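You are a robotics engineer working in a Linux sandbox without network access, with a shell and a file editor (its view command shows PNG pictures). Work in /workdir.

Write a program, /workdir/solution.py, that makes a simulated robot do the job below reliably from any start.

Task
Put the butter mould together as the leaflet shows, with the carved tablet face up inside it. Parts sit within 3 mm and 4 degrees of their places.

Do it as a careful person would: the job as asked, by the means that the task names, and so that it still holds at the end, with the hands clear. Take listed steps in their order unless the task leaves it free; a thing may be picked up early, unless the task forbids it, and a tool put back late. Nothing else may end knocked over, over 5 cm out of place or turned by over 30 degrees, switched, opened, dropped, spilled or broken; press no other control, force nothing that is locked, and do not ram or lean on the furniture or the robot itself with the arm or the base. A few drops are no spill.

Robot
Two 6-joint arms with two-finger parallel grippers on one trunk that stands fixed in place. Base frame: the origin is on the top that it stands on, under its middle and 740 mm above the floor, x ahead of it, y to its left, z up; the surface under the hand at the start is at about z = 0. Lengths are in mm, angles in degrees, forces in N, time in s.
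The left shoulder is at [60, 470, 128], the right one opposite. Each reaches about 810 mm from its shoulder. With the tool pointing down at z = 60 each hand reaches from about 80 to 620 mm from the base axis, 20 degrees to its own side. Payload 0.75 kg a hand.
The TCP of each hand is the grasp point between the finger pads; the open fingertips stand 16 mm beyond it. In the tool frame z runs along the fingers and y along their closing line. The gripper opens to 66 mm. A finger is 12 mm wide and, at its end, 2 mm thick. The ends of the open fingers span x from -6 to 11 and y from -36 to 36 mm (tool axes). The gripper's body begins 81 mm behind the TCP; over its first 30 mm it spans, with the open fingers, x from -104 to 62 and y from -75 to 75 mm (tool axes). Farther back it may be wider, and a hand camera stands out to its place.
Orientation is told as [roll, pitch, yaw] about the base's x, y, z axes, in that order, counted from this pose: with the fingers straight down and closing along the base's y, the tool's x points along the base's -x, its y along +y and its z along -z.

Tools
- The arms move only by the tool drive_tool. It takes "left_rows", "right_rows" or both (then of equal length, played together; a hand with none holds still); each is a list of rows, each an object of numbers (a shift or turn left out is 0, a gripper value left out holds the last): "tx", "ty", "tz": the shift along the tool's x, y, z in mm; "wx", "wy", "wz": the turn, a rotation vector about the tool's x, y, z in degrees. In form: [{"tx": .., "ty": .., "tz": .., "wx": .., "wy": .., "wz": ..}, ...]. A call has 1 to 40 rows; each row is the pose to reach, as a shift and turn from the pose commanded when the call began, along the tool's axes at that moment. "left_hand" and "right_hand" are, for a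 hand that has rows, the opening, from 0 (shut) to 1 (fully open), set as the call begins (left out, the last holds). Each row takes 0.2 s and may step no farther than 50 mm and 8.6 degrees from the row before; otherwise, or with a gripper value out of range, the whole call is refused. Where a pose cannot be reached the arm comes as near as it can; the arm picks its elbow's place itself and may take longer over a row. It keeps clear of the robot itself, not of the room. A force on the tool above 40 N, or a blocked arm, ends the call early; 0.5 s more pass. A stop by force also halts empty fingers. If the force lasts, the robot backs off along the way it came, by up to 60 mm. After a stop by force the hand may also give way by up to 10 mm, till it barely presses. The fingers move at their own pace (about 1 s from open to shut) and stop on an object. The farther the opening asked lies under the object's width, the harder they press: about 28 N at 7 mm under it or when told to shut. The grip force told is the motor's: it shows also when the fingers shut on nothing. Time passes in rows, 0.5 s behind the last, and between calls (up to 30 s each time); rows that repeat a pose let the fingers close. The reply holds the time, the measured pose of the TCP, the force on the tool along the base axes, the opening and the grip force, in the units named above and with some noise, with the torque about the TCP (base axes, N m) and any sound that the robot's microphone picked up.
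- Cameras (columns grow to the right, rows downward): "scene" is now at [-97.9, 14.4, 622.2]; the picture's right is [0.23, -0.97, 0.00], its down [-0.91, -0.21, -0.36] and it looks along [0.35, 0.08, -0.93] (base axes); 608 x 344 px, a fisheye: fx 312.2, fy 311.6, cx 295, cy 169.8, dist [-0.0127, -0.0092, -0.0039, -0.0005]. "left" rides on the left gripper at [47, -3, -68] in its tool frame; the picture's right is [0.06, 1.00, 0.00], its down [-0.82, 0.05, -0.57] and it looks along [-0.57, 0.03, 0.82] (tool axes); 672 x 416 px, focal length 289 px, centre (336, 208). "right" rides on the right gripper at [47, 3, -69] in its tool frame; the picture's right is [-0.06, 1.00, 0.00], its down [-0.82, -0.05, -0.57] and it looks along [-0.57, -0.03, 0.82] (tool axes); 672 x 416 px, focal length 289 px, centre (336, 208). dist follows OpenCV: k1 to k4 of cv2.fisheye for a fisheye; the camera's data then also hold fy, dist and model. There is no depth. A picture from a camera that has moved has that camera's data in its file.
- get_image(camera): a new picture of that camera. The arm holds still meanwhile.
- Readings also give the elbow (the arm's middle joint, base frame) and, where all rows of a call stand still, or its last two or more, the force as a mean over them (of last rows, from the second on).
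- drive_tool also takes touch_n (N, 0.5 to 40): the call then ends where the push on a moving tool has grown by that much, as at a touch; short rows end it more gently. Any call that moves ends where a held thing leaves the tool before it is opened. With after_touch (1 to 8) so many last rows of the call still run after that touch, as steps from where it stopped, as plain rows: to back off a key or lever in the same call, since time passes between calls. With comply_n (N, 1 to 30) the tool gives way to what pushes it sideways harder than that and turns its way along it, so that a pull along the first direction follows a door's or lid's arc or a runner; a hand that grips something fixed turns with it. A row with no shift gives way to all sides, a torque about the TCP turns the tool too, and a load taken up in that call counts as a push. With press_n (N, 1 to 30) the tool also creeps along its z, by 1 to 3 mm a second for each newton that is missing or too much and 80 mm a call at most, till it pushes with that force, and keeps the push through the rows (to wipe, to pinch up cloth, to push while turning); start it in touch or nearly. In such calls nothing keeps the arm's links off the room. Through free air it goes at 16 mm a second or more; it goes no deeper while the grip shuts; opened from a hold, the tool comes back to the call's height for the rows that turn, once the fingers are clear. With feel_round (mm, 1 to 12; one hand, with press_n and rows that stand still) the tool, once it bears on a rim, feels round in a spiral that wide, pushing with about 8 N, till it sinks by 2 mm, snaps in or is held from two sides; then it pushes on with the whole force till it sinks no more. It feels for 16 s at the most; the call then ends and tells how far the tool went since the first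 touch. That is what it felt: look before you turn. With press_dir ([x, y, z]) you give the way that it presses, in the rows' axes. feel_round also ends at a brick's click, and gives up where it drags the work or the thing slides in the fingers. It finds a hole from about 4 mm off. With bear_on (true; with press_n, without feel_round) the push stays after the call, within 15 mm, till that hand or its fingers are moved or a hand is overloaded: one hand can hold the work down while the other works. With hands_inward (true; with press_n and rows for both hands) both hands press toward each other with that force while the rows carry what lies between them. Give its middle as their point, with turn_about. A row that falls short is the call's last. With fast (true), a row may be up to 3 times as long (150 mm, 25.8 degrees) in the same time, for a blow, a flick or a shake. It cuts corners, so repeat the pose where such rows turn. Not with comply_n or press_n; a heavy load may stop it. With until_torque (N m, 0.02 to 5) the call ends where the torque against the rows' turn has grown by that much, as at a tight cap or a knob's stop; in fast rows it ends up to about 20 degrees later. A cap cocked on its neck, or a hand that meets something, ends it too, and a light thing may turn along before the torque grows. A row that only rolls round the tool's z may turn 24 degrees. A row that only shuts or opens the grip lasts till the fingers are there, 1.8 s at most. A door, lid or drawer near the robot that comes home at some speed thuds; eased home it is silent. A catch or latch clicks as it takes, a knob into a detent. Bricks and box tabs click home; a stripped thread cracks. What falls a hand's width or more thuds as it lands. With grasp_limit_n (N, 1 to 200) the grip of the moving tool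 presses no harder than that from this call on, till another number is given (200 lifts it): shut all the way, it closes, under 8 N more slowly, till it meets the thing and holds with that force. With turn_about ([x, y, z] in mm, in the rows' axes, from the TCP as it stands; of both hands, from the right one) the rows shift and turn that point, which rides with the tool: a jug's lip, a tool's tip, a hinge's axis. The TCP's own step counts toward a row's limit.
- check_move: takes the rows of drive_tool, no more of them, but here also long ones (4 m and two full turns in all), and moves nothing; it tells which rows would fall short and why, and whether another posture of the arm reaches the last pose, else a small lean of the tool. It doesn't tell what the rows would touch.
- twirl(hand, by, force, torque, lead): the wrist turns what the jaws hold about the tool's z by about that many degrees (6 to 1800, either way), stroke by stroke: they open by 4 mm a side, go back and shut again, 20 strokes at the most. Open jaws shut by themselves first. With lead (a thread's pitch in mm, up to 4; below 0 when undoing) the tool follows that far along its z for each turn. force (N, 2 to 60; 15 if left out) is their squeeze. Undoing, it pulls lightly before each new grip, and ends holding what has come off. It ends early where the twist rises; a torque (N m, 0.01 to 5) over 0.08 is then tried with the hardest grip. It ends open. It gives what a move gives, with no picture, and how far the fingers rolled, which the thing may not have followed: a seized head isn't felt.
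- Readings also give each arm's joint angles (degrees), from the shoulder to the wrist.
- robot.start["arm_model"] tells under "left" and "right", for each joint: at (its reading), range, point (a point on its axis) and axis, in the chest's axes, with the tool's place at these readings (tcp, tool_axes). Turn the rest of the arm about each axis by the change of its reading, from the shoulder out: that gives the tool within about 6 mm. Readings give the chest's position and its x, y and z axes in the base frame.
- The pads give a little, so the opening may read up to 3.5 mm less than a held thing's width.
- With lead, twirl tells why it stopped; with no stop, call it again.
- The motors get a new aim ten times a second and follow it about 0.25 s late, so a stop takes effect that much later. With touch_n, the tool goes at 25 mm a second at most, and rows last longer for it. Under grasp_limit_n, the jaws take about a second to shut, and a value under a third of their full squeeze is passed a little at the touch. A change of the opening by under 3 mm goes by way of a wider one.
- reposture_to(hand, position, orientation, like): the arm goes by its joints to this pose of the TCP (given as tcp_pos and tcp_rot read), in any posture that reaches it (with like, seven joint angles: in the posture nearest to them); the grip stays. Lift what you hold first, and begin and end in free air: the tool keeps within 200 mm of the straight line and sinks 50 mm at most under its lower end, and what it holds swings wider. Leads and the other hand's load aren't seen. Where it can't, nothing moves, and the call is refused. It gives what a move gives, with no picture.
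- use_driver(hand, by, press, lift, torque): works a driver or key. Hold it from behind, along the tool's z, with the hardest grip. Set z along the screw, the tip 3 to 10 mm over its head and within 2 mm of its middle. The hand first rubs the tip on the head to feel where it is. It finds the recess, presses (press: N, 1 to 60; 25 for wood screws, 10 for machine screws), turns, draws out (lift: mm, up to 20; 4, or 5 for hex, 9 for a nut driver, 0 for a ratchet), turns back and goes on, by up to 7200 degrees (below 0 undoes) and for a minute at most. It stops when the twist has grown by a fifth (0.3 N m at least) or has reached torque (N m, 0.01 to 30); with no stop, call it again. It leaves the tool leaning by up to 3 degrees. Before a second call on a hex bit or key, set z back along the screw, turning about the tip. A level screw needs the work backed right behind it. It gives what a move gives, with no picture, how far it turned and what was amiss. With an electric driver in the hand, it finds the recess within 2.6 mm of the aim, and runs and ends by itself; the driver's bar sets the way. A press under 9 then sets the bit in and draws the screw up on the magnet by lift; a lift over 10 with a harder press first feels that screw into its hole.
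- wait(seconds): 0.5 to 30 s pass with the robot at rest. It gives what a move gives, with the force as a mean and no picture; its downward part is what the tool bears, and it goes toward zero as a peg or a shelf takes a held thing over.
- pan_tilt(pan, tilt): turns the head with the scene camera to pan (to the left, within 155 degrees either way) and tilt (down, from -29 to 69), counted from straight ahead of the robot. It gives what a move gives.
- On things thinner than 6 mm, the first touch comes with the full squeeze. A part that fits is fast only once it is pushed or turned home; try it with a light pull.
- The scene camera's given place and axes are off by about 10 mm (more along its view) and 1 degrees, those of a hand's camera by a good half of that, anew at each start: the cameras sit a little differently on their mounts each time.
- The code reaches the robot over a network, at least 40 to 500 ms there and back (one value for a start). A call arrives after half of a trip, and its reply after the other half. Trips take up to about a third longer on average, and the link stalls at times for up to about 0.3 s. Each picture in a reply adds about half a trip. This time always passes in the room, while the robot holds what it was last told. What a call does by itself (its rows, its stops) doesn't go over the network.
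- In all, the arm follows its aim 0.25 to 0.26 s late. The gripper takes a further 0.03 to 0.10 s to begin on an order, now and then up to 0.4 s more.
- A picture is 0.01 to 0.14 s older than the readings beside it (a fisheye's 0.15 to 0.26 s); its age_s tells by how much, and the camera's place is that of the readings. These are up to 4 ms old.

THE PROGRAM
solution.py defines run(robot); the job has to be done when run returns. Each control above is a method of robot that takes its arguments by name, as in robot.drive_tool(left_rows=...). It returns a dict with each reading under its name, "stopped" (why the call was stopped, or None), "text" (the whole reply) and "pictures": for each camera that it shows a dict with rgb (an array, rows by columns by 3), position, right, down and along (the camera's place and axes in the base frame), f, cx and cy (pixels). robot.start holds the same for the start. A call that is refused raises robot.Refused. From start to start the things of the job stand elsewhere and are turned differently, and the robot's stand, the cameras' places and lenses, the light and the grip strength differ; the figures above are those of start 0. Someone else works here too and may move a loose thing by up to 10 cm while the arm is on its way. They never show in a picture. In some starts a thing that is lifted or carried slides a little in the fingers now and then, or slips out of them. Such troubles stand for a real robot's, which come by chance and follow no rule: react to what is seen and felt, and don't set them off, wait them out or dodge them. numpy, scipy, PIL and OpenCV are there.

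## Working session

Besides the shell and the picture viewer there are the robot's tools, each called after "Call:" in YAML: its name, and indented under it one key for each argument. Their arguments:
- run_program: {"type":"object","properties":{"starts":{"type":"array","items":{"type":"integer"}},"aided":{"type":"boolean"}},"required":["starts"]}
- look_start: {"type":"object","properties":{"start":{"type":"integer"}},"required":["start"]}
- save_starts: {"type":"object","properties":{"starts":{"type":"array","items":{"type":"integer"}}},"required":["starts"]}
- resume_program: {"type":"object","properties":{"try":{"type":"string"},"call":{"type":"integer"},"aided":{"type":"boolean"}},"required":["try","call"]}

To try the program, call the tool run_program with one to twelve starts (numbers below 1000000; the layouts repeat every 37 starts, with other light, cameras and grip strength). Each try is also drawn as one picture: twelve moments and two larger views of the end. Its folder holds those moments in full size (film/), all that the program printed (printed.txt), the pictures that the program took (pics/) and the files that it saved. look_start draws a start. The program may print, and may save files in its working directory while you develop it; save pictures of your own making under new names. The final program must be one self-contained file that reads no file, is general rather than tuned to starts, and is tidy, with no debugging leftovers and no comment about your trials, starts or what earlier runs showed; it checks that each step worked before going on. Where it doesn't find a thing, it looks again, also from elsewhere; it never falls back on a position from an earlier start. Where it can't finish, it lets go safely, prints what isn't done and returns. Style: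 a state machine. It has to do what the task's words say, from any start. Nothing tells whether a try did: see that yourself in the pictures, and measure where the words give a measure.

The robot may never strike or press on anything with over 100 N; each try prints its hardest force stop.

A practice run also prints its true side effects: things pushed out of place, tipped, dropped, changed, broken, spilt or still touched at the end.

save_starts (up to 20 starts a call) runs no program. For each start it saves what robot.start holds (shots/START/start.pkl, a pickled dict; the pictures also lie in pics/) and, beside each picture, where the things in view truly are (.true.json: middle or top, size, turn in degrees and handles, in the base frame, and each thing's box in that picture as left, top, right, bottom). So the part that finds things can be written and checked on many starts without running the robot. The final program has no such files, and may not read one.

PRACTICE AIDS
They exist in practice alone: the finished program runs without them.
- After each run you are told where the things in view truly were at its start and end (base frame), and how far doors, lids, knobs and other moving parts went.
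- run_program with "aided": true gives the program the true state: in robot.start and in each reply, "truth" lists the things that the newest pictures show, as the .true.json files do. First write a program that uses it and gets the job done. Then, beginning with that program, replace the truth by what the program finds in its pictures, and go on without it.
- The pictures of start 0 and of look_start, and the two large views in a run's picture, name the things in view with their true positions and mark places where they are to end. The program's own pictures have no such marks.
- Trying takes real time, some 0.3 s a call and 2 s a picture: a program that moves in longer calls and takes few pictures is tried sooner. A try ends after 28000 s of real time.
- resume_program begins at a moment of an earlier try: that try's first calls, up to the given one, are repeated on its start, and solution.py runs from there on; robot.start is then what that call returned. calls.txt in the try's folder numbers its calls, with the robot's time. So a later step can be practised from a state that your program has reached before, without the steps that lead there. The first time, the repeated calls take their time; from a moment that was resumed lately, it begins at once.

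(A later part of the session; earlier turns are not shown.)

```bash
cd /workdir; cat dev/src/4_arm.py dev/src/5_plan.py
```

```text
# ---------------------------------------------------------------- arms

class Trouble(Exception):
    """A step didn't go as it should."""


class Slipped(Trouble):
    """The hand has lost what it held."""


class Missing(Trouble):
    """A thing isn't where it was believed to be."""


FULL_OPENING = 66.
TIP = np.array([2.8, 0, 16])
FINGER_LINE = np.array([[18., 23.6, -34.6], [7.7, 2.1, 16], [7.7, 0, 16], [-2.1, 0, 16], [-21.9, 5.4, -40]])
HAND_BOXES = [[[-108, -36, -165], [62, 36, -81]], [[-36, -75, -115], [36, 75, -81]],
              [[-50, -50, -230], [50, 50, -115]], [[25, -25, -100], [75, 25, -58]]]
FINGER_BOXES = np.array([[[-4, 0, 8], [9, 5, 16]], [[-9, 0, -6], [12, 11, 8]], [[-20, 0, -34], [18, 24, -6]],
                         [[-25, 0, -81], [22, 45, -34]]])
SLACK = (.8, .8, .8, .25, .25, .25)
LONGEST_REACH, SHORTEST_REACH = 590., 135.
FRICTION = np.array([.2, .7, .5, .35, .45, .3])
IDLE_JOINTS = np.array([1, 0, 0, 1, 0, 1])
SHAKE = (1.8, 1.8, -1.6, -1.6, 1.4, 1.4, -1.2, -1.2, 1., 1., -.8, -.8, 0)
CLEARANCE = 22.
SEEN = .55


def hand_boxes(opening):
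    finger = FINGER_BOXES + [0, opening / 2, 0]
    return np.r_[HAND_BOXES, finger, np.sort(finger * [1, -1, 1], 1)]


def wrist_of(pose):
    return pose[..., :3, 3] - HAND * pose[..., :3, 2]


def distance(a, b):
    """How far a hand moves between two poses, with a degree counted as a mm and a half."""
    step = six(inv(a) @ b)
    return norm(step[:3]) + 1.5 * norm(step[3:])


class Arm:
    """An arm with its gripper and camera. Poses given to it are true poses of the tool."""

    def __init__(self, robot, belief, scene, side):
        self.robot, self.scene, self.side = robot, scene, side
        self.outward = 1 if side == 'left' else -1
        self.shoulder = motion(60, 470 * self.outward, 128)
        self.linkage = Linkage(belief, self.shoulder)
        self.tool = Frame(belief, Frame(belief, self.linkage, np.eye(4), (.7, .3, .7, .2, .3, .2)), np.eye(4), SLACK)
        self.read(robot.start)
        picture = robot.start['pictures'][side]
        self.camera = Camera(belief, self.tool, inv(self.reading) @ camera_pose(picture), (3.5, 3, 6.5, .35, .35, .35), picture)
        self.held, self.held_width = None, 0.
        self.calibrated = False
        self.bias, self.trend = np.zeros(6), np.zeros(6)
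        self.looked_from, self.picture = self.reading, Picture(picture['rgb'])
        self.anchor()

    def anchor(self):
        """Make the measured pose the commanded one."""
        self.command, self.aim = self.reading, self.linkage.joints
        self.read(self.robot.reposture_to(hand=self.side, **self.posture))

    def read(self, reply):
        roll, pitch, yaw = reply[self.side + '_tcp_rot']
        self.reading = motion(*reply[self.side + '_tcp_pos'], rz=yaw) @ motion(ry=pitch) @ motion(rx=roll) @ DOWN
        self.linkage.joints = inverse(inv(self.shoulder) @ self.reading)
        self.opening = reply[self.side + '_gripper_width']
        self.force = np.array(reply[self.side + '_ft_force'])
        self.posture = {name: list(reply[self.side + key])
                        for name, key in (('position', '_tcp_pos'), ('orientation', '_tcp_rot'), ('like', '_joint angles'))}

    def pose(self):
        return self.tool.pose()

    def joints_for(self, pose):
        """The joint readings at which the tool truly has this pose."""
        beyond = self.tool.parent.value @ self.tool.value
        joints = inverse(inv(self.linkage.root.pose()) @ pose @ inv(beyond)) - self.linkage.errors.value
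        return wrap(joints)

    def stretch(self, poses):
        return norm(wrist_of(poses) - self.shoulder[:3, 3], axis=-1)

    def reaches(self, pose):
        joints = self.joints_for(pose)
        return self.stretch(pose) < LONGEST_REACH + 4 and (joints > JOINT_RANGE[0]).all() and (joints < JOINT_RANGE[1]).all()

    def within_reach(self, pose):
        """The pose, shifted toward or away from the shoulder and with the wrist eased if it is out of reach."""
        wrist = wrist_of(pose) - self.shoulder[:3, 3]
        radius = norm(wrist[:2])
        farthest = np.sqrt(max(LONGEST_REACH ** 2 - wrist[2] ** 2, SHORTEST_REACH ** 2))
        pose = motion(*wrist[:2] * (np.clip(radius, SHORTEST_REACH, farthest) / radius - 1)) @ pose
        joints = self.joints_for(pose)
        excess = joints[4] - JOINT_RANGE[1, 4] + 1
        if excess > 0:
            joints = joints + self.linkage.errors.value
            beyond = self.tool.parent.value @ self.tool.value
            pose = self.linkage.root.pose() @ forward(joints - excess * np.eye(6)[4])[0] @ beyond
        return pose

    # ---- paths

    def chart(self, pose):
        """Place, lean and turn of a tool pose; the turn counts as the wrist has to make it."""
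        axis = np.cross([0, 0, -1.], pose[:3, 2])
        lean = axis / (norm(axis) + 1e-12) * np.degrees(np.arctan2(norm(axis), -pose[2, 2]))
        turn = heading((inv(motion(0, 0, 0, *lean)) @ pose @ DOWN)[:, 0])
        joints = self.joints_for(pose)
        near = joints[0] - joints[5] - self.linkage.errors.value[5]
        return np.r_[pose[:3, 3], lean[:2], near + wrap(turn - near)]

    def line(self, corners, pace, turn_pace=7.):
        """Poses along straight legs between corners of the chart."""
        poses = []
        for a, b in zip(corners, corners[1:]):
            count = int(np.ceil(max(norm(b[:3] - a[:3]) / pace, (norm(b[3:5] - a[3:5]) + abs(b[5] - a[5])) / turn_pace)))
            for u in np.linspace(a, b, count + 1)[1:]:
                poses.append(self.within_reach(motion(*u[:5]) @ motion(rz=u[5]) @ DOWN))
        return poses

    def clearance(self, poses, obstacles, opening):
        poses = np.asarray(poses)
        gap = gaps(poses, hand_boxes(opening), obstacles)
        if self.held is not None:
            gap = np.minimum(gap, gaps(poses @ self.held.value, self.held.shape.hulls, obstacles))
        return gap

    def route(self, goal, pace, margin):
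        """The lowest way to the goal that keeps clear of things: up, across, maybe round, and down."""
        obstacles = self.scene.obstacles(without=self.held)
        ends = self.pose(), goal
        overlap = np.clip(self.clearance(ends, obstacles, self.opening), -30, 0)[:, None]
        start, end = map(self.chart, ends)
        middle, best = (start + end) / 2, (-np.inf, None)
        detours = [np.r_[middle[:2] + shift, 0, middle[3:5], turn] for shift in ((-70, 0), (0, 90), (0, -90), (70, 0), (-140, 0))
                   for turn in (middle[5], start[5], end[5])]
        options = [(rise, None) for rise in range(0, 200, 20)]
        options += [(rise, via) for via in detours for rise in range(0, 200, 40)]
        for rise, via in sorted(options, key=lambda option: option[0] + 70 * (option[1] is not None)):
            corners = [np.r_[u[:2], max(start[2], end[2]) + rise, u[3:]] for u in (start, via, end) if u is not None]
            poses = self.line([start] + corners + [end], pace) or [goal]
            aside = np.array([[norm(pose[:2, 3] - other[:2, 3]) + 90 * norm(pose[:3, 0] - other[:3, 0]) for pose in poses]
                              for other in ends])
            spare = self.clearance(poses, obstacles, self.opening) - np.minimum(margin, (aside + overlap).min(0))
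            spare = np.where(aside.min(0) > 4, spare, 0).min()
            if spare > best[0] and all(self.reaches(pose) for pose in poses[2::2]):
                best = spare, poses
                if spare >= 0:
                    break
        if best[0] < -margin * .6:
            raise Trouble('there is no clear way for the %s arm' % self.side)
        return best[1]

    # ---- driving

    def play(self, commands, opening=None, push=None):
        """Drive through commanded joint angles, in as few calls as the rows' limits allow."""
        poses, last = [], inverse(inv(self.shoulder) @ self.command)
        for joints in commands:
            step = six(inv(forward(last)[0]) @ forward(joints)[0])
            count = int(max(norm(step[:3]) / 45, norm(step[3:]) / 8.2)) + 1
            poses += [self.shoulder @ forward(between)[0] for between in np.linspace(last, joints, count + 1)[1:]]
            last = joints
        while poses:
            rows = list(itertools.takewhile(lambda row: norm(row[3:]) < 165, (six(inv(self.command) @ pose) for pose in poses[:40])))
            order = {self.side + '_rows': [dict(zip(('tx', 'ty', 'tz', 'wx', 'wy', 'wz'), map(float, row))) for row in rows]}
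            if opening is not None:
                order[self.side + '_hand'] = float(np.clip(opening / FULL_OPENING, 0, 1))
            if push is not None:
                order.update(press_n=push, press_dir=list(map(float, -self.command[2, :3])))
            reply = self.robot.drive_tool(**order)
            self.read(reply)
            self.command, poses = poses[len(rows) - 1], poses[len(rows):]
            if reply['stopped']:
                self.command, self.aim = self.reading, self.linkage.joints
            if self.held is not None and opening is None and self.opening < self.held_width - 5:
                raise Slipped('the %s slipped from the fingers' % self.held.kind)
            if reply['stopped']:
                raise Trouble(reply['stopped'])

    def lead(self, joints, trend):
        """What a command must add to joint angles for sag, and for friction along the trend."""
        load = norm(forward(joints)[0][:2, 3]) / 330
        return self.bias + trend * FRICTION * [1, load, 1, 1, 1, 1] - [0, .9 * load, .35, 0, 0, 0]

    def follow(self, poses, shake=False, opening=None, push=None):
        """Drive through poses; a fading shake frees the joints that friction would hold off their aim."""
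        targets = [self.joints_for(pose) for pose in poses]
        if shake:
            targets += targets[-1:] * (len(SHAKE) - len(targets))
        commands, last = [], self.linkage.joints
        for i, joints in enumerate(targets):
            self.trend = np.where(abs(joints - last) > .04, np.sign(joints - last), self.trend)
            left = len(targets) - i
            if shake and left <= len(SHAKE):
                self.trend = np.where(IDLE_JOINTS, SHAKE[-left], self.trend)
            commands.append(joints + self.lead(joints, self.trend))
            last = joints
        self.aim = targets[-1]
        self.play(commands + commands[-1:], opening, push)

    def press(self, poses, push):
        """Drive through poses while the tool sinks as far as this push takes it."""
        try:
            self.follow(poses, push=push)
        finally:
            self.anchor()

    def slide(self, goal, pace, shake=False, opening=None):
        """Go straight to a pose near by."""
        self.follow(self.line([self.chart(self.pose()), self.chart(goal)], pace, pace / 2) or [goal], shake, opening)

    def settle(self, goal, pace=4.):
        """Go straight to a pose in free air, and learn how far the joints lag there."""
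        self.slide(goal, pace, shake=True)
        self.bias += .6 * np.clip(self.aim - self.linkage.joints, -1, 1)

    def travel(self, goal, margin=CLEARANCE, opening=None):
        self.follow(self.route(goal, 42. if self.held is None else 28., margin), opening=opening)

    def rise(self, height, pace=6.):
        """Go straight up, and on if the arm sags."""
        goal = raised(self.pose(), height)
        self.slide(goal, pace)
        short = goal[2, 3] - self.pose()[2, 3]
        if short > max(2, height / 4):
            self.slide(raised(goal, short), pace)

    def set_fingers(self, opening):
        joints = inverse(inv(self.shoulder) @ self.command)
        self.play([joints] * 2, opening)
        for _ in range(4):
            before = self.opening
            self.play([joints], opening)
            if abs(self.opening - before) < .6:
                break

    def take(self, part, grasp, width):
        """Shut the fingers on a part and hang it on the tool; they centre it and turn it square."""
        error = six(inv(self.pose()) @ part.pose() @ grasp)
        self.set_fingers(0)
        if not width - 5 < self.opening < width + 3:
            raise Trouble('the fingers did not close on the %s' % part.kind)
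        free = part.kind == 'rammer'
        self.held, self.held_width = part, self.opening
        part.attach(self.tool, motion(*error * [1, 0, 1, free, 1, free]) @ inv(grasp),
                    (1.5, .4, 1.5, 2.5 if free else .6, 1.5, 2.5 if free else .5), grasp @ motion(z=7))

    def rest_pose(self, swing=25):
        """A pose on the arm's own side, out of the head camera's way."""
        return self.shoulder @ motion(rz=self.outward * swing) @ motion(x=260, z=125) @ motion(rz=-self.outward * swing) @ DOWN

    def park(self, swing=25):
        if distance(self.pose(), self.rest_pose(swing)) > 70:
            self.travel(self.rest_pose(swing))

    # ---- seeing

    def finger_lines(self):
        return [apply(self.pose(), (FINGER_LINE + [0, self.opening / 2, 0]) * [1, s, 1]) for s in BOTH]

    def finger_samples(self):
        points, directions = [], []
        for sign, line in zip(BOTH, self.finger_lines()):
            for a, b, count in ((line[0], line[1], 30), (line[2], line[3], 8), (line[3], line[4], 30)):
                points.append(np.linspace(a, b, count + 4)[3:-1])
                directions.append(np.tile(-sign * (b - a) / norm(b - a), (count, 1)))
        points = np.concatenate(points)
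        return edge_samples(self.camera, np.zeros(len(points), int), points, np.concatenate(directions), FINGER)

    def snap(self):
        return self.robot.get_image(camera=self.side)['pictures'][self.side]['rgb']

    def calibrate(self):
        """Learn where the camera sits on the hand from the fingers' outline at two openings."""
        before = self.camera.belief.snapshot()
        for opening in (FULL_OPENING, 16):
            self.set_fingers(opening)
            if fit(self.camera, Picture(self.snap()), [self.tool], self.finger_samples)[self.tool].share < .65:
                self.camera.belief.restore(before)
                return
        self.calibrated = True

    def finger_mask(self, size):
        mask = np.zeros(size, np.uint8)
        for sign, line in zip(BOTH, self.finger_lines()):
            pixels = self.camera.project(line)
            sideways = self.camera.project(line[:1] + sign * 300 * self.pose()[:3, 1])
            downward = pixels[4] + 5 * (pixels[4] - pixels[3])
            outline = np.r_[sideways, pixels, [downward, [sideways[0, 0], downward[1]]]]
            cv2.fillPoly(mask, [np.rint(outline).astype(np.int32)], 1)
        return cv2.dilate(mask, np.ones((9, 9))) > 0

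    def would_see(self, pose, thing):
        """How many edge points of a thing and of what it carries the camera would show from a pose."""
        joints, self.linkage.joints = self.linkage.joints, self.joints_for(pose)
        blank = Picture(self.picture.rgb, self.finger_mask(self.picture.mask.shape))
        group = [body for body in self.scene.known() if body.rides_on(thing)]
        count = len(body_samples(self.camera, blank, self.scene.known(), group, 3.5).owner)
        self.linkage.joints = joints
        return count

    def look(self, *needed):
        """Fit all that the hand camera shows; the needed things have to be where they are expected."""
        self.tool.fade(.95 * np.exp(-distance(self.looked_from, self.reading) / 250), SLACK)
        self.looked_from = self.reading
        rgb = self.snap()
        self.picture = Picture(rgb, self.finger_mask(rgb.shape[:2]))
        before = self.camera.belief.snapshot()
        sights = observe(self.camera, self.picture, self.scene.known(), needed)
        for thing in needed:
            sight = pooled(sights, thing)
            if sight.share < SEEN or sight.count < 25:
                self.camera.belief.restore(before)
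                raise Missing('the %s is not where it was seen' % thing.kind)
        for side in self.scene.all('side'):
            if side in sights and sights[side].share > SEEN and abs(side.grooves) < 3:
                self.find_grooves(side)
        return sights

    def find_grooves(self, side):
        """Weigh on which face a side has its grooves, by their dark mouths in its top edge."""
        eye = self.camera.pose()[:3, 3]
        for x in (-GROOVE_X, GROOVE_X):
            points = apply(side.pose(), [(x + dx, y, SIDE_HEIGHT + .1) for y in (4.5, -4.5, -.5) for dx in (-3, 0, 3)])
            pixels = self.camera.project(points)
            if norm(points[0] - eye) < 260 and self.picture.shows(pixels).all() \
                    and (first_hits(self.scene.known(), eye, points) > 1).all():
                ahead, behind, middle = sample(self.picture.light, pixels.reshape(3, 3, 2)).mean(1)
                side.grooves += np.clip(4 * (abs(ahead - middle) - abs(behind - middle)) / middle, -1, 1)
        if side.grooves < 0:
            side.grooves = -side.grooves
            side.attach(side.parent, side.value @ HALF_TURN, (.7, .7, .2, 1, .1, .5))


# ---------------------------------------------------------------- choosing grasps and places

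# How a part is held: its width and the opening round it, the height of its top, how deep the
# fingertips go, the turns and shifts that are allowed, and a point that the camera should see.
Grip = namedtuple('Grip', 'width opening top depth turns shifts landmark')
GRIPS = {
    'base': Grip(51, 62, BASE_TOP, 6, (0, 180), (0,), (0, 27)),
    'tablet': Grip(50, 66, 18, 9.5, (0, 180), (0, 12), (48, 18)),
    'side': Grip(14, 40, 64, 28, (0, 180), (0, 12, 22), (60, 64)),
    'end': Grip(10, 36, 56, 28, (0, 180), (0, 7), (30, 0)),
    'clamp': Grip(14, 36, 46, 13, (0, 180), (0, 10, 18), (52, 0)),
    'rammer': Grip(27, 52, 64, 27, (90, 270, 0, 180), (0,), (40, -5)),
}
PITCHES = (0, 8, -8, 16, -16, 25, -25)

# Where the parts sit in the base, and the heights above that at which they can catch on a rim.
RIM = SLOT_FLOOR + SIDE_HEIGHT
SEATS = {
    'tablet': [motion(z=BASE_TOP - FOOT_HEIGHT)],
    'side': [motion(y=-SLOT_Y, z=SLOT_FLOOR), motion(y=SLOT_Y, z=SLOT_FLOOR) @ HALF_TURN],
    'end': [motion(x=s * GROOVE_X, z=BASE_TOP, rz=90) for s in BOTH],
    'clamp': [motion(x=s * NOTCH_X, z=RIM - NOTCH_DEPTH - LEG_HEIGHT, rz=90) for s in BOTH],
    'rammer': [motion(z=RIM - PLUG_HEIGHT)],
}
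# How a part enters its seat. It leans on one corner of its underside, which comes down well inside
# the opening and then slides to one wall and to the other. Given are the heights over the seat at
# which the part first meets anything and at which it meets the rim, and that corner. The approach
# and then the sweep, which is made under a light push, go through points of the form (x, y, height,
# roll, pitch), with x and y counted toward the walls. A part that sticks is wiggled along x and y,
# and it is pushed home a little outward from the mould's middle.
Entry = namedtuple('Entry', 'top rim corner approach sweep wiggle outward')
ENTRIES = {
    'tablet': Entry(FOOT_HEIGHT, FOOT_HEIGHT, (35, 15, 0), [(-4, -3.5, 11, 6, 2.5), (-4, -3.5, 6, 6, 2.5)],
                    [(-4, 4, 6, 6, 2.5), (4, 3, 6, 6, 2.5), (1, 1, 6, 0, 0)], (4, 4), 0),
    'side': Entry(20, BASE_TOP - SLOT_FLOOR, (92, 7, 0), [(-4, -3, 24, 6, 1.5), (-4, -3, 8, 6, 1.5)],
                  [(-4, 4, 8, 6, 1.5), (4, 1, 8, 6, 1.5), (1, 1, 8, 0, 0)], (3, 4), 1.5),
    'end': Entry(RIM - BASE_TOP, RIM - BASE_TOP, (30.5, 5, 0), [(-1.3, -3, 61, 10, 6), (-1.3, -3, 56, 10, 6)],
                 [(1.4, -3, 56, 10, 6), (1.4, -3, 56, 10, 0), (1, 3.5, 56, 10, 0), (0, 0, 56, 0, 0)], (0, 3.5), 1),
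    'clamp': Entry(NOTCH_DEPTH + LEG_HEIGHT, NOTCH_DEPTH, (33, 7, LEG_HEIGHT),
                   [(5, -3, 36, 9, 6), (5, -3, 26, 9, 6), (-1, -3, 26, 9, 6), (-2.5, -3, 22, 9, 0), (0, -3, 12, 9, 0)],
                   [(0, 4.5, 12, 9, 0), (0, 1, 12, 0, 0)], (0, 4), 0),
    'rammer': Entry(PLUG_HEIGHT, PLUG_HEIGHT, (48, 25, 0),
                    [(-2.5, -2.5, 23, 7, 3.5), (-2.5, -2.5, 14.5, 7, 3.5), (2, 2, 14.5, 7, 3.5), (1, 1, 11, 0, 0)], [], (0, 0), 0),
}
ORDER = ('tablet', 'side', 'side', 'end', 'end', 'clamp', 'clamp', 'rammer')
ABOVE = 18.

Plan = namedtuple('Plan', 'cost arm part grasp parent seat')


def grasps(kind, camera_x=47.):
    """Tool poses in the part's frame, each with a cost for being awkward or hiding the part."""
    grip, found = GRIPS[kind], []
    for turn, shift, pitch in itertools.product(grip.turns, grip.shifts, PITCHES[:3] if kind == 'base' else PITCHES):
        pad = motion(-shift, 0, grip.top - grip.depth / 2, ry=pitch) @ DOWN @ motion(*[0, 0, grip.depth / 2] - TIP)
        reach, height = grip.landmark
        if kind == 'rammer' and turn % 180 == 0:
            reach = 56
        hidden = apply(inv(pad), [-reach, 0, height])[0] - (camera_x - 9)
        if kind == 'end':
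            hidden = max(hidden, apply(pad, [camera_x, 0, -68])[0] + reach + 20)
        found.append((motion(rz=turn) @ pad, (pitch / 18) ** 2 + (shift / 22) ** 2 + min(2, max(0, hidden / 7)) ** 2))
    return found


def strain(stretch):
    """The cost of working with the arm stretched this far."""
    return (np.maximum(stretch - 520, 0) / 35) ** 2 + np.maximum(stretch - LONGEST_REACH + 4, 0) * 3


def either_way(kind, seat):
    return [seat] if kind == 'side' else [seat, seat @ HALF_TURN]


def inward(seat):
    """Which way along a seat's y the middle of the mould lies; 0 for a seat in the middle."""
    return -np.sign(np.round(seat[:2, 3] @ seat[:2, 1]))


def leading_corners(seat):
    """The corners on which a part may lean. Walls are swept inward, so that the sides don't tip."""
    return [(x, y) for x in BOTH for y in BOTH if y * inward(seat) >= 0]


def leaning(kind, corner, x, y, height, roll, pitch):
    """A part's pose from its seat, with its leading corner shifted like this and leaning down."""
    sx, sy = corner
    pivot = np.multiply(ENTRIES[kind].corner, [sx, sy, 1])
    return motion(*pivot + [sx * x, sy * y, height], rx=-sy * roll, ry=sx * pitch) @ motion(*-pivot)


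def corner_heights(kind, pose):
    """How high the corners of a part's underside are over their places, for its pose from its seat."""
    x, y, z = ENTRIES[kind].corner
    return apply(pose, [(sx * x, sy * y, z) for sx in BOTH for sy in BOTH])[:, 2] - z


def sits(kind, pose, leeway=1.):
    """Whether a part with this pose from its seat is in place."""
    miss = six(pose)
    return corner_heights(kind, pose).max() < min(3 * leeway, .55 * ENTRIES[kind].rim) \
        and norm(miss[:2]) < 3 * leeway and norm(miss[3:]) < (3 if kind == 'side' else 4) * leeway


def hovers(kind, parent, seat):
    """The poses from which a part can be lowered into a seat."""
    if parent is None:
        return np.array([raised(seat, ABOVE)])
    return np.array([raised(seat @ leaning(kind, corner, *ENTRIES[kind].approach[0]), 6) for corner in leading_corners(seat)])


def best_plan(scene, arms, parts, parent, seats):
    """The easiest way for one arm to bring one of the parts to one of the seats, or None."""
    options = []
    origin = np.eye(4) if parent is None else parent.pose()
    for arm, part in itertools.product(arms, parts):
        holds = [(inv(part.value), 0)] if part is arm.held else grasps(part.kind, arm.camera.value[0, 3])
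        for seat in seats:
            above = origin @ hovers(part.kind, parent, seat)
            for grasp, cost in holds:
                pick = raised(part.pose() @ grasp, GRIPS[part.kind].depth + 12)
                stretch = np.array([0 if part is arm.held else arm.stretch(pick), arm.stretch(above @ grasp).min()])
                if stretch.max() < LONGEST_REACH:
                    options.append(Plan(cost + strain(stretch) @ [.5, 1], arm, part, grasp, parent, seat))
    best = None
    for plan in sorted(options, key=lambda option: option.cost):
        if best is not None and plan.cost > best.cost:
            break
        cost, spins = plan.cost, []
        obstacles, boxes = scene.obstacles(without=plan.part), hand_boxes(GRIPS[plan.part.kind].opening)
        near = scene.obstacles(without=plan.part, beside=(parent, plan.part.parent))
        for pose in (plan.part.pose() @ plan.grasp, origin @ plan.seat @ plan.grasp):
            poses = [pose, raised(pose, 25)]
            gap = min(gaps(poses, boxes, near).min(), gaps(poses, HAND_BOXES, obstacles).min())
            spins.append(plan.arm.joints_for(pose)[5])
            cost += (max(0, 25 - gap) / 10) ** 2 + (max(0, abs(spins[-1]) - 145) / 8) ** 2
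            if gap < 2 or not plan.arm.reaches(pose):
                cost = np.inf
        cost += abs(spins[1] - spins[0]) / 250
        if cost < (np.inf if best is None else best.cost):
            best = plan._replace(cost=cost)
    return best


def free_places(scene, part, xs, ys, yaws):
    """Poses for a part on the table, and how far each keeps from other things."""
    poses = np.array([planar(*place) for place in itertools.product(xs, ys, yaws)])
    obstacles = scene.obstacles(without=part)
    return poses, np.concatenate([gaps(batch, part.shape.hulls, obstacles) for batch in np.array_split(poses, 8)])


def base_sites(scene, arms):
    """Poses for the base from best to worst: in reach for all parts, with room round it."""
    base = scene.base
    here = base.pose()
    sites, room = free_places(scene, base, range(130, 381, 12), range(-156, 157, 12), range(-90, 90, 15))
    sites = np.r_[[here], sites[room > 15]]
    room = np.r_[gaps([here], base.shape.hulls, scene.obstacles(without=base)), room[room > 15]]
    headroom = gaps(sites, [block(290, 230, 130, 260)], scene.obstacles(without=base))
    turn = np.degrees(np.arccos(np.clip(abs(sites[:, :2, 0] @ here[:2, 0]), 0, 1)))
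    cost = 3 + norm(sites[:, :2, 3] - here[:2, 3], axis=1) / 100 + turn / 60
    cost[0] = 0
    cost += (np.maximum(40 - room, 0) / 12) ** 2 + (np.maximum(25 - headroom, 0) / 20) ** 2
    for kind, seats in SEATS.items():
        for part, seat in zip(scene.all(kind), seats):
            least = np.full(len(sites), 25.)
            for arm, (grasp, own) in itertools.product(arms, grasps(kind)):
                own += .5 * strain(arm.stretch(raised(part.pose() @ grasp, GRIPS[kind].depth + 12)))
                if own < 25:
                    for turned in either_way(kind, seat):
                        place = hovers(kind, base, turned).mean(0) @ grasp
                        least = np.minimum(least, own + strain(arm.stretch(sites @ place)))
            cost += least
    return sites[np.argsort(cost)]


def shared_places(scene, arms, part):
    """Free poses on the table where both arms reach a part, the easiest first."""
    poses, room = free_places(scene, part, range(-60, 361, 20), range(-120, 121, 20), range(0, 360, 45))
    above = raised(poses @ DOWN, GRIPS[part.kind].top + ABOVE)
    cost = sum(strain(arm.stretch(above)) for arm in arms) + (np.maximum(70 - room, 0) / 15) ** 2
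    return poses[[i for i in np.argsort(cost) if room[i] > 20]]
```

```bash
cd /workdir; cat dev/src/1_geometry.py dev/src/3_survey.py
```

```text
"""Put the butter mould together as its leaflet shows.

The head camera finds the parts. The hand cameras then fit edge models of the parts, and one
Kalman filter keeps the poses of all things together with the errors of arms and cameras.
A state machine takes the parts in the leaflet's order and checks each step in a picture.
Lengths are in mm, angles in degrees, poses are 4 x 4 matrices.
"""
import itertools
from collections import Counter, namedtuple
from contextlib import suppress
from enum import Enum, auto

import cv2
import numpy as np

inv = np.linalg.inv
norm = np.linalg.norm


# ---------------------------------------------------------------- poses

def motion(x=0., y=0., z=0., rx=0., ry=0., rz=0.):
    """The pose with this shift and this rotation vector."""
    pose = np.eye(4)
    pose[:3, :3] = cv2.Rodrigues(np.radians([float(rx), ry, rz]))[0]
    pose[:3, 3] = x, y, z
    return pose


def six(pose):
    """Shift and rotation vector of a pose."""
    return np.r_[pose[:3, 3], np.degrees(cv2.Rodrigues(pose[:3, :3].copy())[0].ravel())]


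def apply(pose, points):
    return np.asarray(points, float) @ pose[:3, :3].T + pose[:3, 3]


def adjoint(pose):
    """Maps a small motion in the frame of a pose to the same motion in its parent's frame."""
    turn, place = pose[:3, :3], pose[:3, 3]
    out = np.zeros((6, 6))
    out[:3, :3] = out[3:, 3:] = turn
    out[:3, 3:] = np.radians(np.cross(place, turn.T).T)
    return out


def wrap(angle):
    return (angle + 180) % 360 - 180


def heading(vector):
    return np.degrees(np.arctan2(vector[1], vector[0]))


def raised(pose, height):
    return motion(z=height) @ pose


def ramp(value, low, high):
    return np.clip((value - low) / (high - low), 0, 1)


DOWN = np.diag([-1., 1., -1., 1.])
HALF_TURN = np.diag([-1., -1., 1., 1.])


# ---------------------------------------------------------------- shapes

ROUNDING = .9
GRAZING = .2


def block(length, width, bottom, top, x=0., y=0.):
    return [[x - length / 2, y - width / 2, bottom], [x + length / 2, y + width / 2, top]]


class Shape:
    """Blocks with cuts, as solid boxes and as points along the outward edges.

    Covers are boxes that hide and obstruct things but show no straight edge themselves.
    """

    def __init__(self, blocks, cuts=(), covers=(), dark=False, glossy=False):
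        self.dark, self.glossy = dark, glossy
        self.blocks = np.array(blocks, float)
        self.hulls = np.array(list(blocks) + list(covers), float)
        self.bounds = np.array([self.hulls[:, 0].min(0), self.hulls[:, 1].max(0)])
        boxes = np.array(list(blocks) + list(cuts), float)
        grid = [np.unique(boxes[:, :, axis]) for axis in range(3)]
        cells = np.stack(np.meshgrid(*[(g[1:] + g[:-1]) / 2 for g in grid], indexing='ij'), -1)
        inside = ((cells[..., None, :] > boxes[:, 0]) & (cells[..., None, :] < boxes[:, 1])).all(-1)
        filled = inside[..., :len(blocks)].any(-1) & ~inside[..., len(blocks):].any(-1)
        self.boxes = np.array(self._merge(filled, grid) + list(covers), float)
        self.points, self.directions, self.outward, self.edge = self._edges(filled, grid)
        self.rank = np.arange(len(self.points)) * 0.618034 % 1

    @staticmethod
    def _merge(filled, grid):
        left, boxes = filled.copy(), []
        for first in np.argwhere(filled):
            if not left[tuple(first)]:
                continue
            last = first + 1
            for axis, step in enumerate(np.eye(3, dtype=int)):
                while last[axis] < filled.shape[axis] and filled[tuple(map(slice, first, last + step))].all():
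                    last = last + step
            left[tuple(map(slice, first, last))] = False
            boxes.append([[g[i] for g, i in zip(grid, corner)] for corner in (first, last)])
        return boxes

    @staticmethod
    def _edges(filled, grid):
        """Points a mm apart, each with its edge's direction, outward diagonal and number."""
        rows, number = [], 0
        for a, b, c in ((0, 1, 2), (1, 0, 2), (2, 0, 1)):
            cell = np.moveaxis(np.pad(filled, 1), (a, b, c), (2, 0, 1))[..., 1:-1].astype(int)
            sharp = cell[:-1, :-1] + cell[1:, :-1] + cell[:-1, 1:] + cell[1:, 1:] == 1
            for j, k, i in np.argwhere(sharp):
                number += i == 0 or not sharp[j, k, i - 1]
                low, high = grid[a][i:i + 2]
                count = max(1, round(high - low))
                row = np.zeros((count, 10))
                row[:, a] = low + (np.arange(count) + .5) * (high - low) / count
                row[:, [b, c, 3 + a, 9]] = grid[b][j], grid[c][k], 1, number
                row[:, [6 + b, 6 + c]] = 1 - 2 * np.argwhere(cell[j:j + 2, k:k + 2, i])[0]
                rows.append(row)
        points, directions, outward, edge = np.split(np.concatenate(rows), (3, 6, 9), 1)
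        return points, directions, outward, edge.ravel().astype(int)

    def seen_from(self, eye, chosen):
        """The chosen edge points, drawn in where the eye sees a rounded edge as an outline."""
        across = np.cross(self.points[chosen] - eye, self.directions[chosen])
        across /= norm(across, axis=1, keepdims=True) + 1e-9
        reach = (across * self.outward[chosen]).sum(1, keepdims=True)
        return self.points[chosen] - ROUNDING * across * (reach - np.clip(reach, -1, 1))

    def mirrors(self, eye, chosen):
        """For the chosen edge points, the way onto a face seen so flat that it mirrors the table; else zero."""
        view = eye - self.points[chosen]
        slant = self.outward[chosen] * view / norm(view, axis=1, keepdims=True)
        flat = (slant > 0) & (slant < GRAZING) & self.glossy
        return -self.outward[chosen] * ~flat * flat[:, :2].any(1, keepdims=True)

    def first_hit(self, origin, targets):
        """For rays from the origin: the first hit as a share of the way to each target."""
        way = targets - origin
        scale = 1 / np.where(abs(way) < 1e-9, 1e-9, way)

        def entry(boxes, rays):
            a, b = (boxes[:, 0] + .05 - origin) * rays[:, None], (boxes[:, 1] - .05 - origin) * rays[:, None]
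            near, far = np.minimum(a, b).max(-1), np.maximum(a, b).min(-1)
            return np.where((near < far) & (far > 0), near, np.inf).min(1)

        hits = entry(self.bounds[None], scale)
        close = np.isfinite(hits)
        hits[close] = entry(self.boxes, scale[close])
        return hits


BOTH = (-1, 1)
SLOT_Y, SLOT_FLOOR, BASE_TOP = 33, 19, 27
GROOVE_X, NOTCH_X, NOTCH_DEPTH, SIDE_HEIGHT = 54, 74, 12, 64
LEG_HEIGHT, FOOT_HEIGHT, PLUG_HEIGHT = 18.3, 6.3, 18
SHAPES = {
    'base': Shape([block(216, 124, 0, BASE_TOP)],
                  [block(185, 15, SLOT_FLOOR, BASE_TOP, y=s * SLOT_Y) for s in BOTH]
                  + [block(71, 31, BASE_TOP - FOOT_HEIGHT, BASE_TOP)], dark=True),
    'tablet': Shape([block(96, 50, FOOT_HEIGHT, 18)], covers=[block(70, 30, 0, FOOT_HEIGHT)]),
    'side': Shape([block(184, 14, 0, SIDE_HEIGHT)],
                  [block(15, 14, SIDE_HEIGHT - NOTCH_DEPTH, SIDE_HEIGHT, x=s * NOTCH_X) for s in BOTH]
                  + [block(11, 5, 0, SIDE_HEIGHT, x=s * GROOVE_X, y=4.5) for s in BOTH]),
    'end': Shape([block(61, 10, 0, 56)]),
    'clamp': Shape([block(105, 14, 0, 45.5)], [block(83, 14, 0, LEG_HEIGHT)], dark=True, glossy=True),
    'rammer': Shape([block(112, 68, PLUG_HEIGHT, 25), block(96, 50, 0, PLUG_HEIGHT)], covers=[block(28, 28, 25, 64)]),
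    'side holder': Shape([block(210, 100, 0, 16)], [block(187, 17, 6, 16, y=s * 28) for s in BOTH]),
    'end holder': Shape([block(190, 46, 0, 16)], [block(63, 13, 6, 16, x=s * 48) for s in BOTH]),
}
RACKS = {'side holder': ('side', [motion(y=s * 28, z=6) for s in BOTH]),
         'end holder': ('end', [motion(x=s * 48, z=6) for s in BOTH])}


def placed_boxes(pose, boxes):
    """Centres, axes and half sizes of boxes that ride on a pose."""
    boxes = np.asarray(boxes, float)
    return apply(pose, boxes.mean(1)), np.tile(pose[:3, :3], (len(boxes), 1, 1)), (boxes[:, 1] - boxes[:, 0]) / 2


def join_boxes(sets):
    return tuple(np.concatenate(column) for column in zip(*sets))


def gaps(poses, boxes, obstacles):
    """For each pose, a lower bound on the distance between the boxes on it and the obstacles."""
    poses, boxes = np.asarray(poses), np.asarray(boxes, float)
    centres, axes, halves = obstacles
    turn, half = poses[:, :3, :3], (boxes[:, 1] - boxes[:, 0]) / 2
    between = (boxes.mean(1) @ turn.transpose(0, 2, 1) + poses[:, None, :3, 3])[:, :, None] - centres
    spread = abs(np.einsum('pia,oib->poab', turn, axes))
    own = abs(np.einsum('pnoi,pia->pnoa', between, turn)) - half[:, None] \
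        - np.einsum('poab,ob->poa', spread, halves)[:, None]
    other = abs(np.einsum('pnoi,oib->pnob', between, axes)) - halves - np.einsum('poab,na->pnob', spread, half)
    return np.maximum(own.max(-1), other.max(-1)).min((1, 2))


# ---------------------------------------------------------------- kinematics

UPPER_ARM, FOREARM, HAND = np.array([59.55, 0, 300]), 300., 199.75
LINKS = ((np.zeros(3), 2), (np.zeros(3), 1), (UPPER_ARM, 1), (np.array([0, 0, FOREARM]), 2),
         (np.zeros(3), 1), (np.zeros(3), 2))
JOINT_RANGE = np.array([[-150, -85, 28, -95, -95, -168], [150, 88, 155, 95, 122, 168]])


def forward(joints):
    """The tool's pose from the shoulder, and its motion for a degree of each joint."""
    pose, twists = np.eye(4), np.zeros((6, 6))
    for i, (offset, axis) in enumerate(LINKS):
        pose = pose @ motion(*offset, *np.eye(3)[axis] * joints[i])
        (x, y, z), (a, b, c) = pose[:3, 3] * np.pi / 180, pose[:3, axis]
        twists[:, i] = y * c - z * b, z * a - x * c, x * b - y * a, a, b, c
    return pose @ motion(z=HAND), twists


def inverse(pose):
    """The joint angles, elbow up, for a tool pose from the shoulder; stretched if out of reach."""
    wrist = pose[:3, 3] - HAND * pose[:3, 2]
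    upper = norm(UPPER_ARM)
    bend = np.arccos(np.clip((wrist @ wrist - upper ** 2 - FOREARM ** 2) / (2 * upper * FOREARM), -1, 1))
    lean = np.arctan2(norm(wrist[:2]), wrist[2]) - np.arctan2(FOREARM * np.sin(bend), upper + FOREARM * np.cos(bend))
    crank = np.arctan2(UPPER_ARM[0], UPPER_ARM[2])
    rest = (motion(rz=heading(wrist)) @ motion(ry=np.degrees(lean + bend)))[:3, :3].T @ pose[:3, :3]
    return np.degrees([np.arctan2(wrist[1], wrist[0]), lean - crank, bend + crank,
                       np.arctan2(rest[1, 2], rest[0, 2]), np.arccos(np.clip(rest[2, 2], -1, 1)),
                       np.arctan2(rest[2, 1], -rest[2, 0])])


# ---------------------------------------------------------------- finding things with the head camera

GRID = 3.
GRID_X, GRID_Y = np.arange(-140, 780, GRID), np.arange(-750, 750, GRID)
LEAFLET_SLOPE = 20


def planar(x, y, yaw):
    return motion(x, y, rz=yaw)


class Survey:
    """A head picture laid onto level planes, where the footprints of things are searched."""

    def __init__(self, camera, picture):
        self.camera, self.planes, self.maps = camera, {}, {}
        table = ramp(picture.warmth, -.06, -.12) * ramp(picture.light, 25, 45)
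        _, labels, stats, _ = cv2.connectedComponentsWithStats((table > .5).astype(np.uint8))
        large = np.isin(labels, 1 + np.flatnonzero(stats[1:, cv2.CC_STAT_AREA] > 1500))
        level = np.median(picture.rgb[large][:, 1])
        tone = picture.rgb[..., 1] / level
        blue = (picture.rgb[..., 1] - picture.rgb[..., 2]) / (picture.rgb[..., 1] + picture.rgb[..., 2] + 10)
        wood = np.maximum(ramp(picture.warmth, -.03, .07) * ramp(blue, .04, .11), ramp(picture.warmth, .08, .14))
        self.cues = {'wood': wood, 'table': table, 'dark': wood * (1 - .6 * ramp(tone, .5, .8)),
                     'light': wood * (.4 + .6 * ramp(tone, .3, .55)),
                     'paper': ramp(tone, .7, 1.) * ramp(abs(picture.warmth - .02), .12, .07) * ramp(blue, .16, .11)}
        self.free = cv2.fillConvexPoly(np.zeros_like(wood), cv2.convexHull(cv2.findNonZero(large.astype(np.uint8))), 1.)

    def plane(self, image, height):
        if height not in self.planes:
            x, y = np.meshgrid(GRID_X, GRID_Y, indexing='ij')
            self.planes[height] = (self.camera.project(np.stack([x, y, np.full_like(x, height)], -1)) - .5).astype(np.float32)
        return cv2.remap(image.astype(np.float32), self.planes[height], None, cv2.INTER_LINEAR)

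    def layer(self, cue, height):
        if (cue, height) not in self.maps:
            self.maps[cue, height] = self.plane(self.cues[cue] * self.free, height)
        return self.maps[cue, height]

    def strike_out(self, pose, boxes):
        """Leave what these boxes cover out of later searches."""
        for box in boxes:
            corners = self.camera.project(apply(pose, list(itertools.product(*np.transpose(box)))))
            cv2.fillConvexPoly(self.free, cv2.convexHull(np.rint(corners - .5).astype(np.int32)), 0.)
        self.maps.clear()

    @staticmethod
    def best_place(terms, where, yaws):
        """The place and turn with the highest score; a term is a map, points on it and a weight."""
        def scores(places):
            cos, sin = np.cos(np.radians(places[:, 2:])), np.sin(np.radians(places[:, 2:]))
            total = 0
            for image, points, weight in terms:
                x = (places[:, :1] + cos * points[:, 0] - sin * points[:, 1] - GRID_X[0]) / GRID
                y = (places[:, 1:2] + sin * points[:, 0] + cos * points[:, 1] - GRID_Y[0]) / GRID
                total = total + weight * sample(image, np.stack([y, x], -1) + .5).mean(1)
            return total

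        cells = np.argwhere(where[::2, ::2]) * 2 * GRID + [GRID_X[0], GRID_Y[0]]
        if not len(cells):
            return 0., np.zeros(3)
        cells = cells[::1 + len(cells) // 8000]
        places = [np.c_[cells, np.full(len(cells), yaw)] for yaw in yaws]
        order = np.argsort(-np.concatenate([scores(batch) for batch in places]))
        places = np.concatenate(places)[order[:40]]
        for step in (3, 1.5, .75):
            places = (places[:, None] + step * np.array(list(itertools.product((-1, 0, 1), repeat=3)))).reshape(-1, 3)
            score = scores(places)
            order = np.argsort(-score)
            places = places[order[:20]]
        return score[order[0]], places[0]

    def find(self, boxes, dark):
        """The score and pose of the likeliest wooden thing made of these boxes."""
        terms = []
        for low, high in boxes:
            x, y = (np.linspace(a + 2, b - 2, int(np.clip((b - a) / 10, 2, 9))) for a, b in zip(low[:2], high[:2]))
            image = np.minimum(self.layer('wood', low[2]), self.layer('dark' if dark else 'light', high[2]))
            terms.append((image, np.array(list(itertools.product(x, y))), 1 / len(boxes)))
        low, high = boxes[:, 0].min(0) - [5, 5, 0], boxes[:, 1].max(0) + [5, 5, 0]
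        ring = [(x, y) for x in np.linspace(low[0], high[0], 10) for y in (low[1], high[1])]
        ring += [(x, y) for y in np.linspace(low[1], high[1], 7)[1:-1] for x in (low[0], high[0])]
        terms.append((np.minimum(self.layer('wood', low[2]), self.layer('wood', high[2])), np.array(ring), -1))
        score, place = self.best_place(terms, terms[0][0] > .3, range(0, 180, 10))
        return score, planar(*place)

    def find_leaflet(self):
        """The score and pose of the leaflet's near bottom edge; its x points away from the robot."""
        paper, table = self.plane(self.cues['paper'], 0), self.plane(self.cues['table'], 0)
        along = np.linspace(-200, 200, 21)
        terms = [(paper, np.array([(x, y) for x in (5, 12, 40) for y in along]), 1),
                 (paper, np.array([(x, y) for x in (-6, -25) for y in along]), -.5),
                 (table, np.array([(x, y) for x in (-6, -25) for y in along]), .2),
                 (table, np.array([(x, s * y) for x in (5, 20) for y in (222, 240) for s in BOTH]), .4)]
        near_table = cv2.dilate(table, np.ones((7, 7))) > .5
        score, place = self.best_place(terms, (paper > .4) & near_table & (GRID_X > 100)[:, None], range(-45, 46, 3))
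        return score / 1.6, planar(*place)


LEAFLET_FACE = motion(ry=LEAFLET_SLOPE)
TRUNK = [block(100, 100, 0, 50), block(72, 72, 50, 75), block(52, 52, 75, 110)]
ARM_FOOT = [block(170, 170, 0, 6), block(120, 120, 0, 70), block(105, 105, 0, 170), block(110, 90, 0, 45, x=-115)]
FIXTURES = [placed_boxes(np.eye(4), TRUNK), placed_boxes(motion(z=100, ry=-22), [block(42, 42, 0, 500)]),
            placed_boxes(motion(60, 470), ARM_FOOT), placed_boxes(motion(60, -470), ARM_FOOT)]


class Scene:
    """All things on the table, as far as they have been found."""

    def __init__(self, robot, belief):
        self.robot, self.belief = robot, belief
        robot.pan_tilt(pan=0, tilt=63)
        picture = robot.get_image(camera='scene')['pictures']['scene']
        self.camera = Camera(belief, None, camera_pose(picture), (8, 8, 12, .9, .9, .9), picture)
        self.leaflet = Frame(belief, None, np.eye(4), ON_TABLE)
        self.things = [Body(belief, kind, None, np.eye(4), ON_TABLE)
                       for kind in ('base', 'side holder', 'end holder', 'rammer', 'tablet', 'clamp', 'clamp')]
        self.lost = set(self.things) | {self.leaflet}
        for holder in self.things[1:3]:
            kind, seats = RACKS[holder.kind]
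            self.things += [Body(belief, kind, holder, seat, (1, 1, .2, 1, .1, .5)) for seat in seats]
        self.base = self.things[0]

    def all(self, kind):
        return [thing for thing in self.things if thing.kind == kind]

    def known(self):
        return [thing for thing in self.things if not any(thing.rides_on(lost) for lost in self.lost)]

    def obstacles(self, without=None, beside=()):
        """The boxes of all but one thing, and but the frames named beside it with all they carry."""
        sets = [placed_boxes(thing.pose(), thing.shape.hulls) for thing in self.known()
                if thing is not without and not any(thing.rides_on(other) for other in beside)]
        if self.leaflet not in self.lost:
            sets.append(placed_boxes(self.leaflet.pose() @ LEAFLET_FACE, [[[0, -215, 0], [170, 215, 283]]]))
        return join_boxes(sets + FIXTURES)

    def outline(self, thing):
        """The boxes that a thing and what stands in it show from afar."""
        boxes = [block(105, 14, LEG_HEIGHT, 46) if thing.kind == 'clamp' else thing.shape.blocks[0]]
        for other in self.things:
            if other.parent is thing and other.kind in ('side', 'end'):
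                boxes.append(np.sort(apply(other.value, other.shape.bounds), 0).round())
        return np.array(boxes)

    def survey(self):
        """Check all things in a head picture, and search it for those that are lost."""
        picture = Picture(self.robot.get_image(camera='scene')['pictures']['scene']['rgb'])
        search = Survey(self.camera, picture)
        if self.leaflet in self.lost or self.leaflet_moved(search):
            score, pose = search.find_leaflet()
            if score > .55:
                self.put(self.leaflet, pose, 5)
        if self.leaflet not in self.lost:
            search.strike_out(self.leaflet.pose() @ LEAFLET_FACE, [[[0, -215, 0], [10, 215, 283]]])
        self.confirm(picture)
        for thing in self.known():
            search.strike_out(thing.pose(), thing.shape.hulls)
        for thing in [thing for thing in self.things if thing in self.lost]:
            boxes = self.outline(thing)
            score, pose = search.find(boxes, thing.shape.dark)
            if score > (.25 if thing.kind == 'clamp' else .5):
                search.strike_out(pose, boxes)
                self.put(thing, pose, 8 if len(boxes) > 1 and thing is self.base else 2)
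        self.confirm(picture)

    def leaflet_moved(self, search):
        return norm(search.find_leaflet()[1][:2, 3] - self.leaflet.pose()[:2, 3]) > 20

    def lose(self, thing):
        thing.attach(None, thing.pose(), ON_TABLE)
        self.lost.add(thing)

    def put(self, thing, pose, sigma):
        thing.attach(None, pose, ON_TABLE)
        self.camera.tie(thing, sigma)
        self.lost.discard(thing)

    def confirm(self, picture):
        """Count as lost what stands on the table but doesn't show where it is believed to be."""
        if self.known():
            sights = match(self.camera, picture, self.known(), self.known(), spacing=2, least=.45)
            self.lost |= {thing for thing in sights if thing.parent is None and pooled(sights, thing).share < .55}
```

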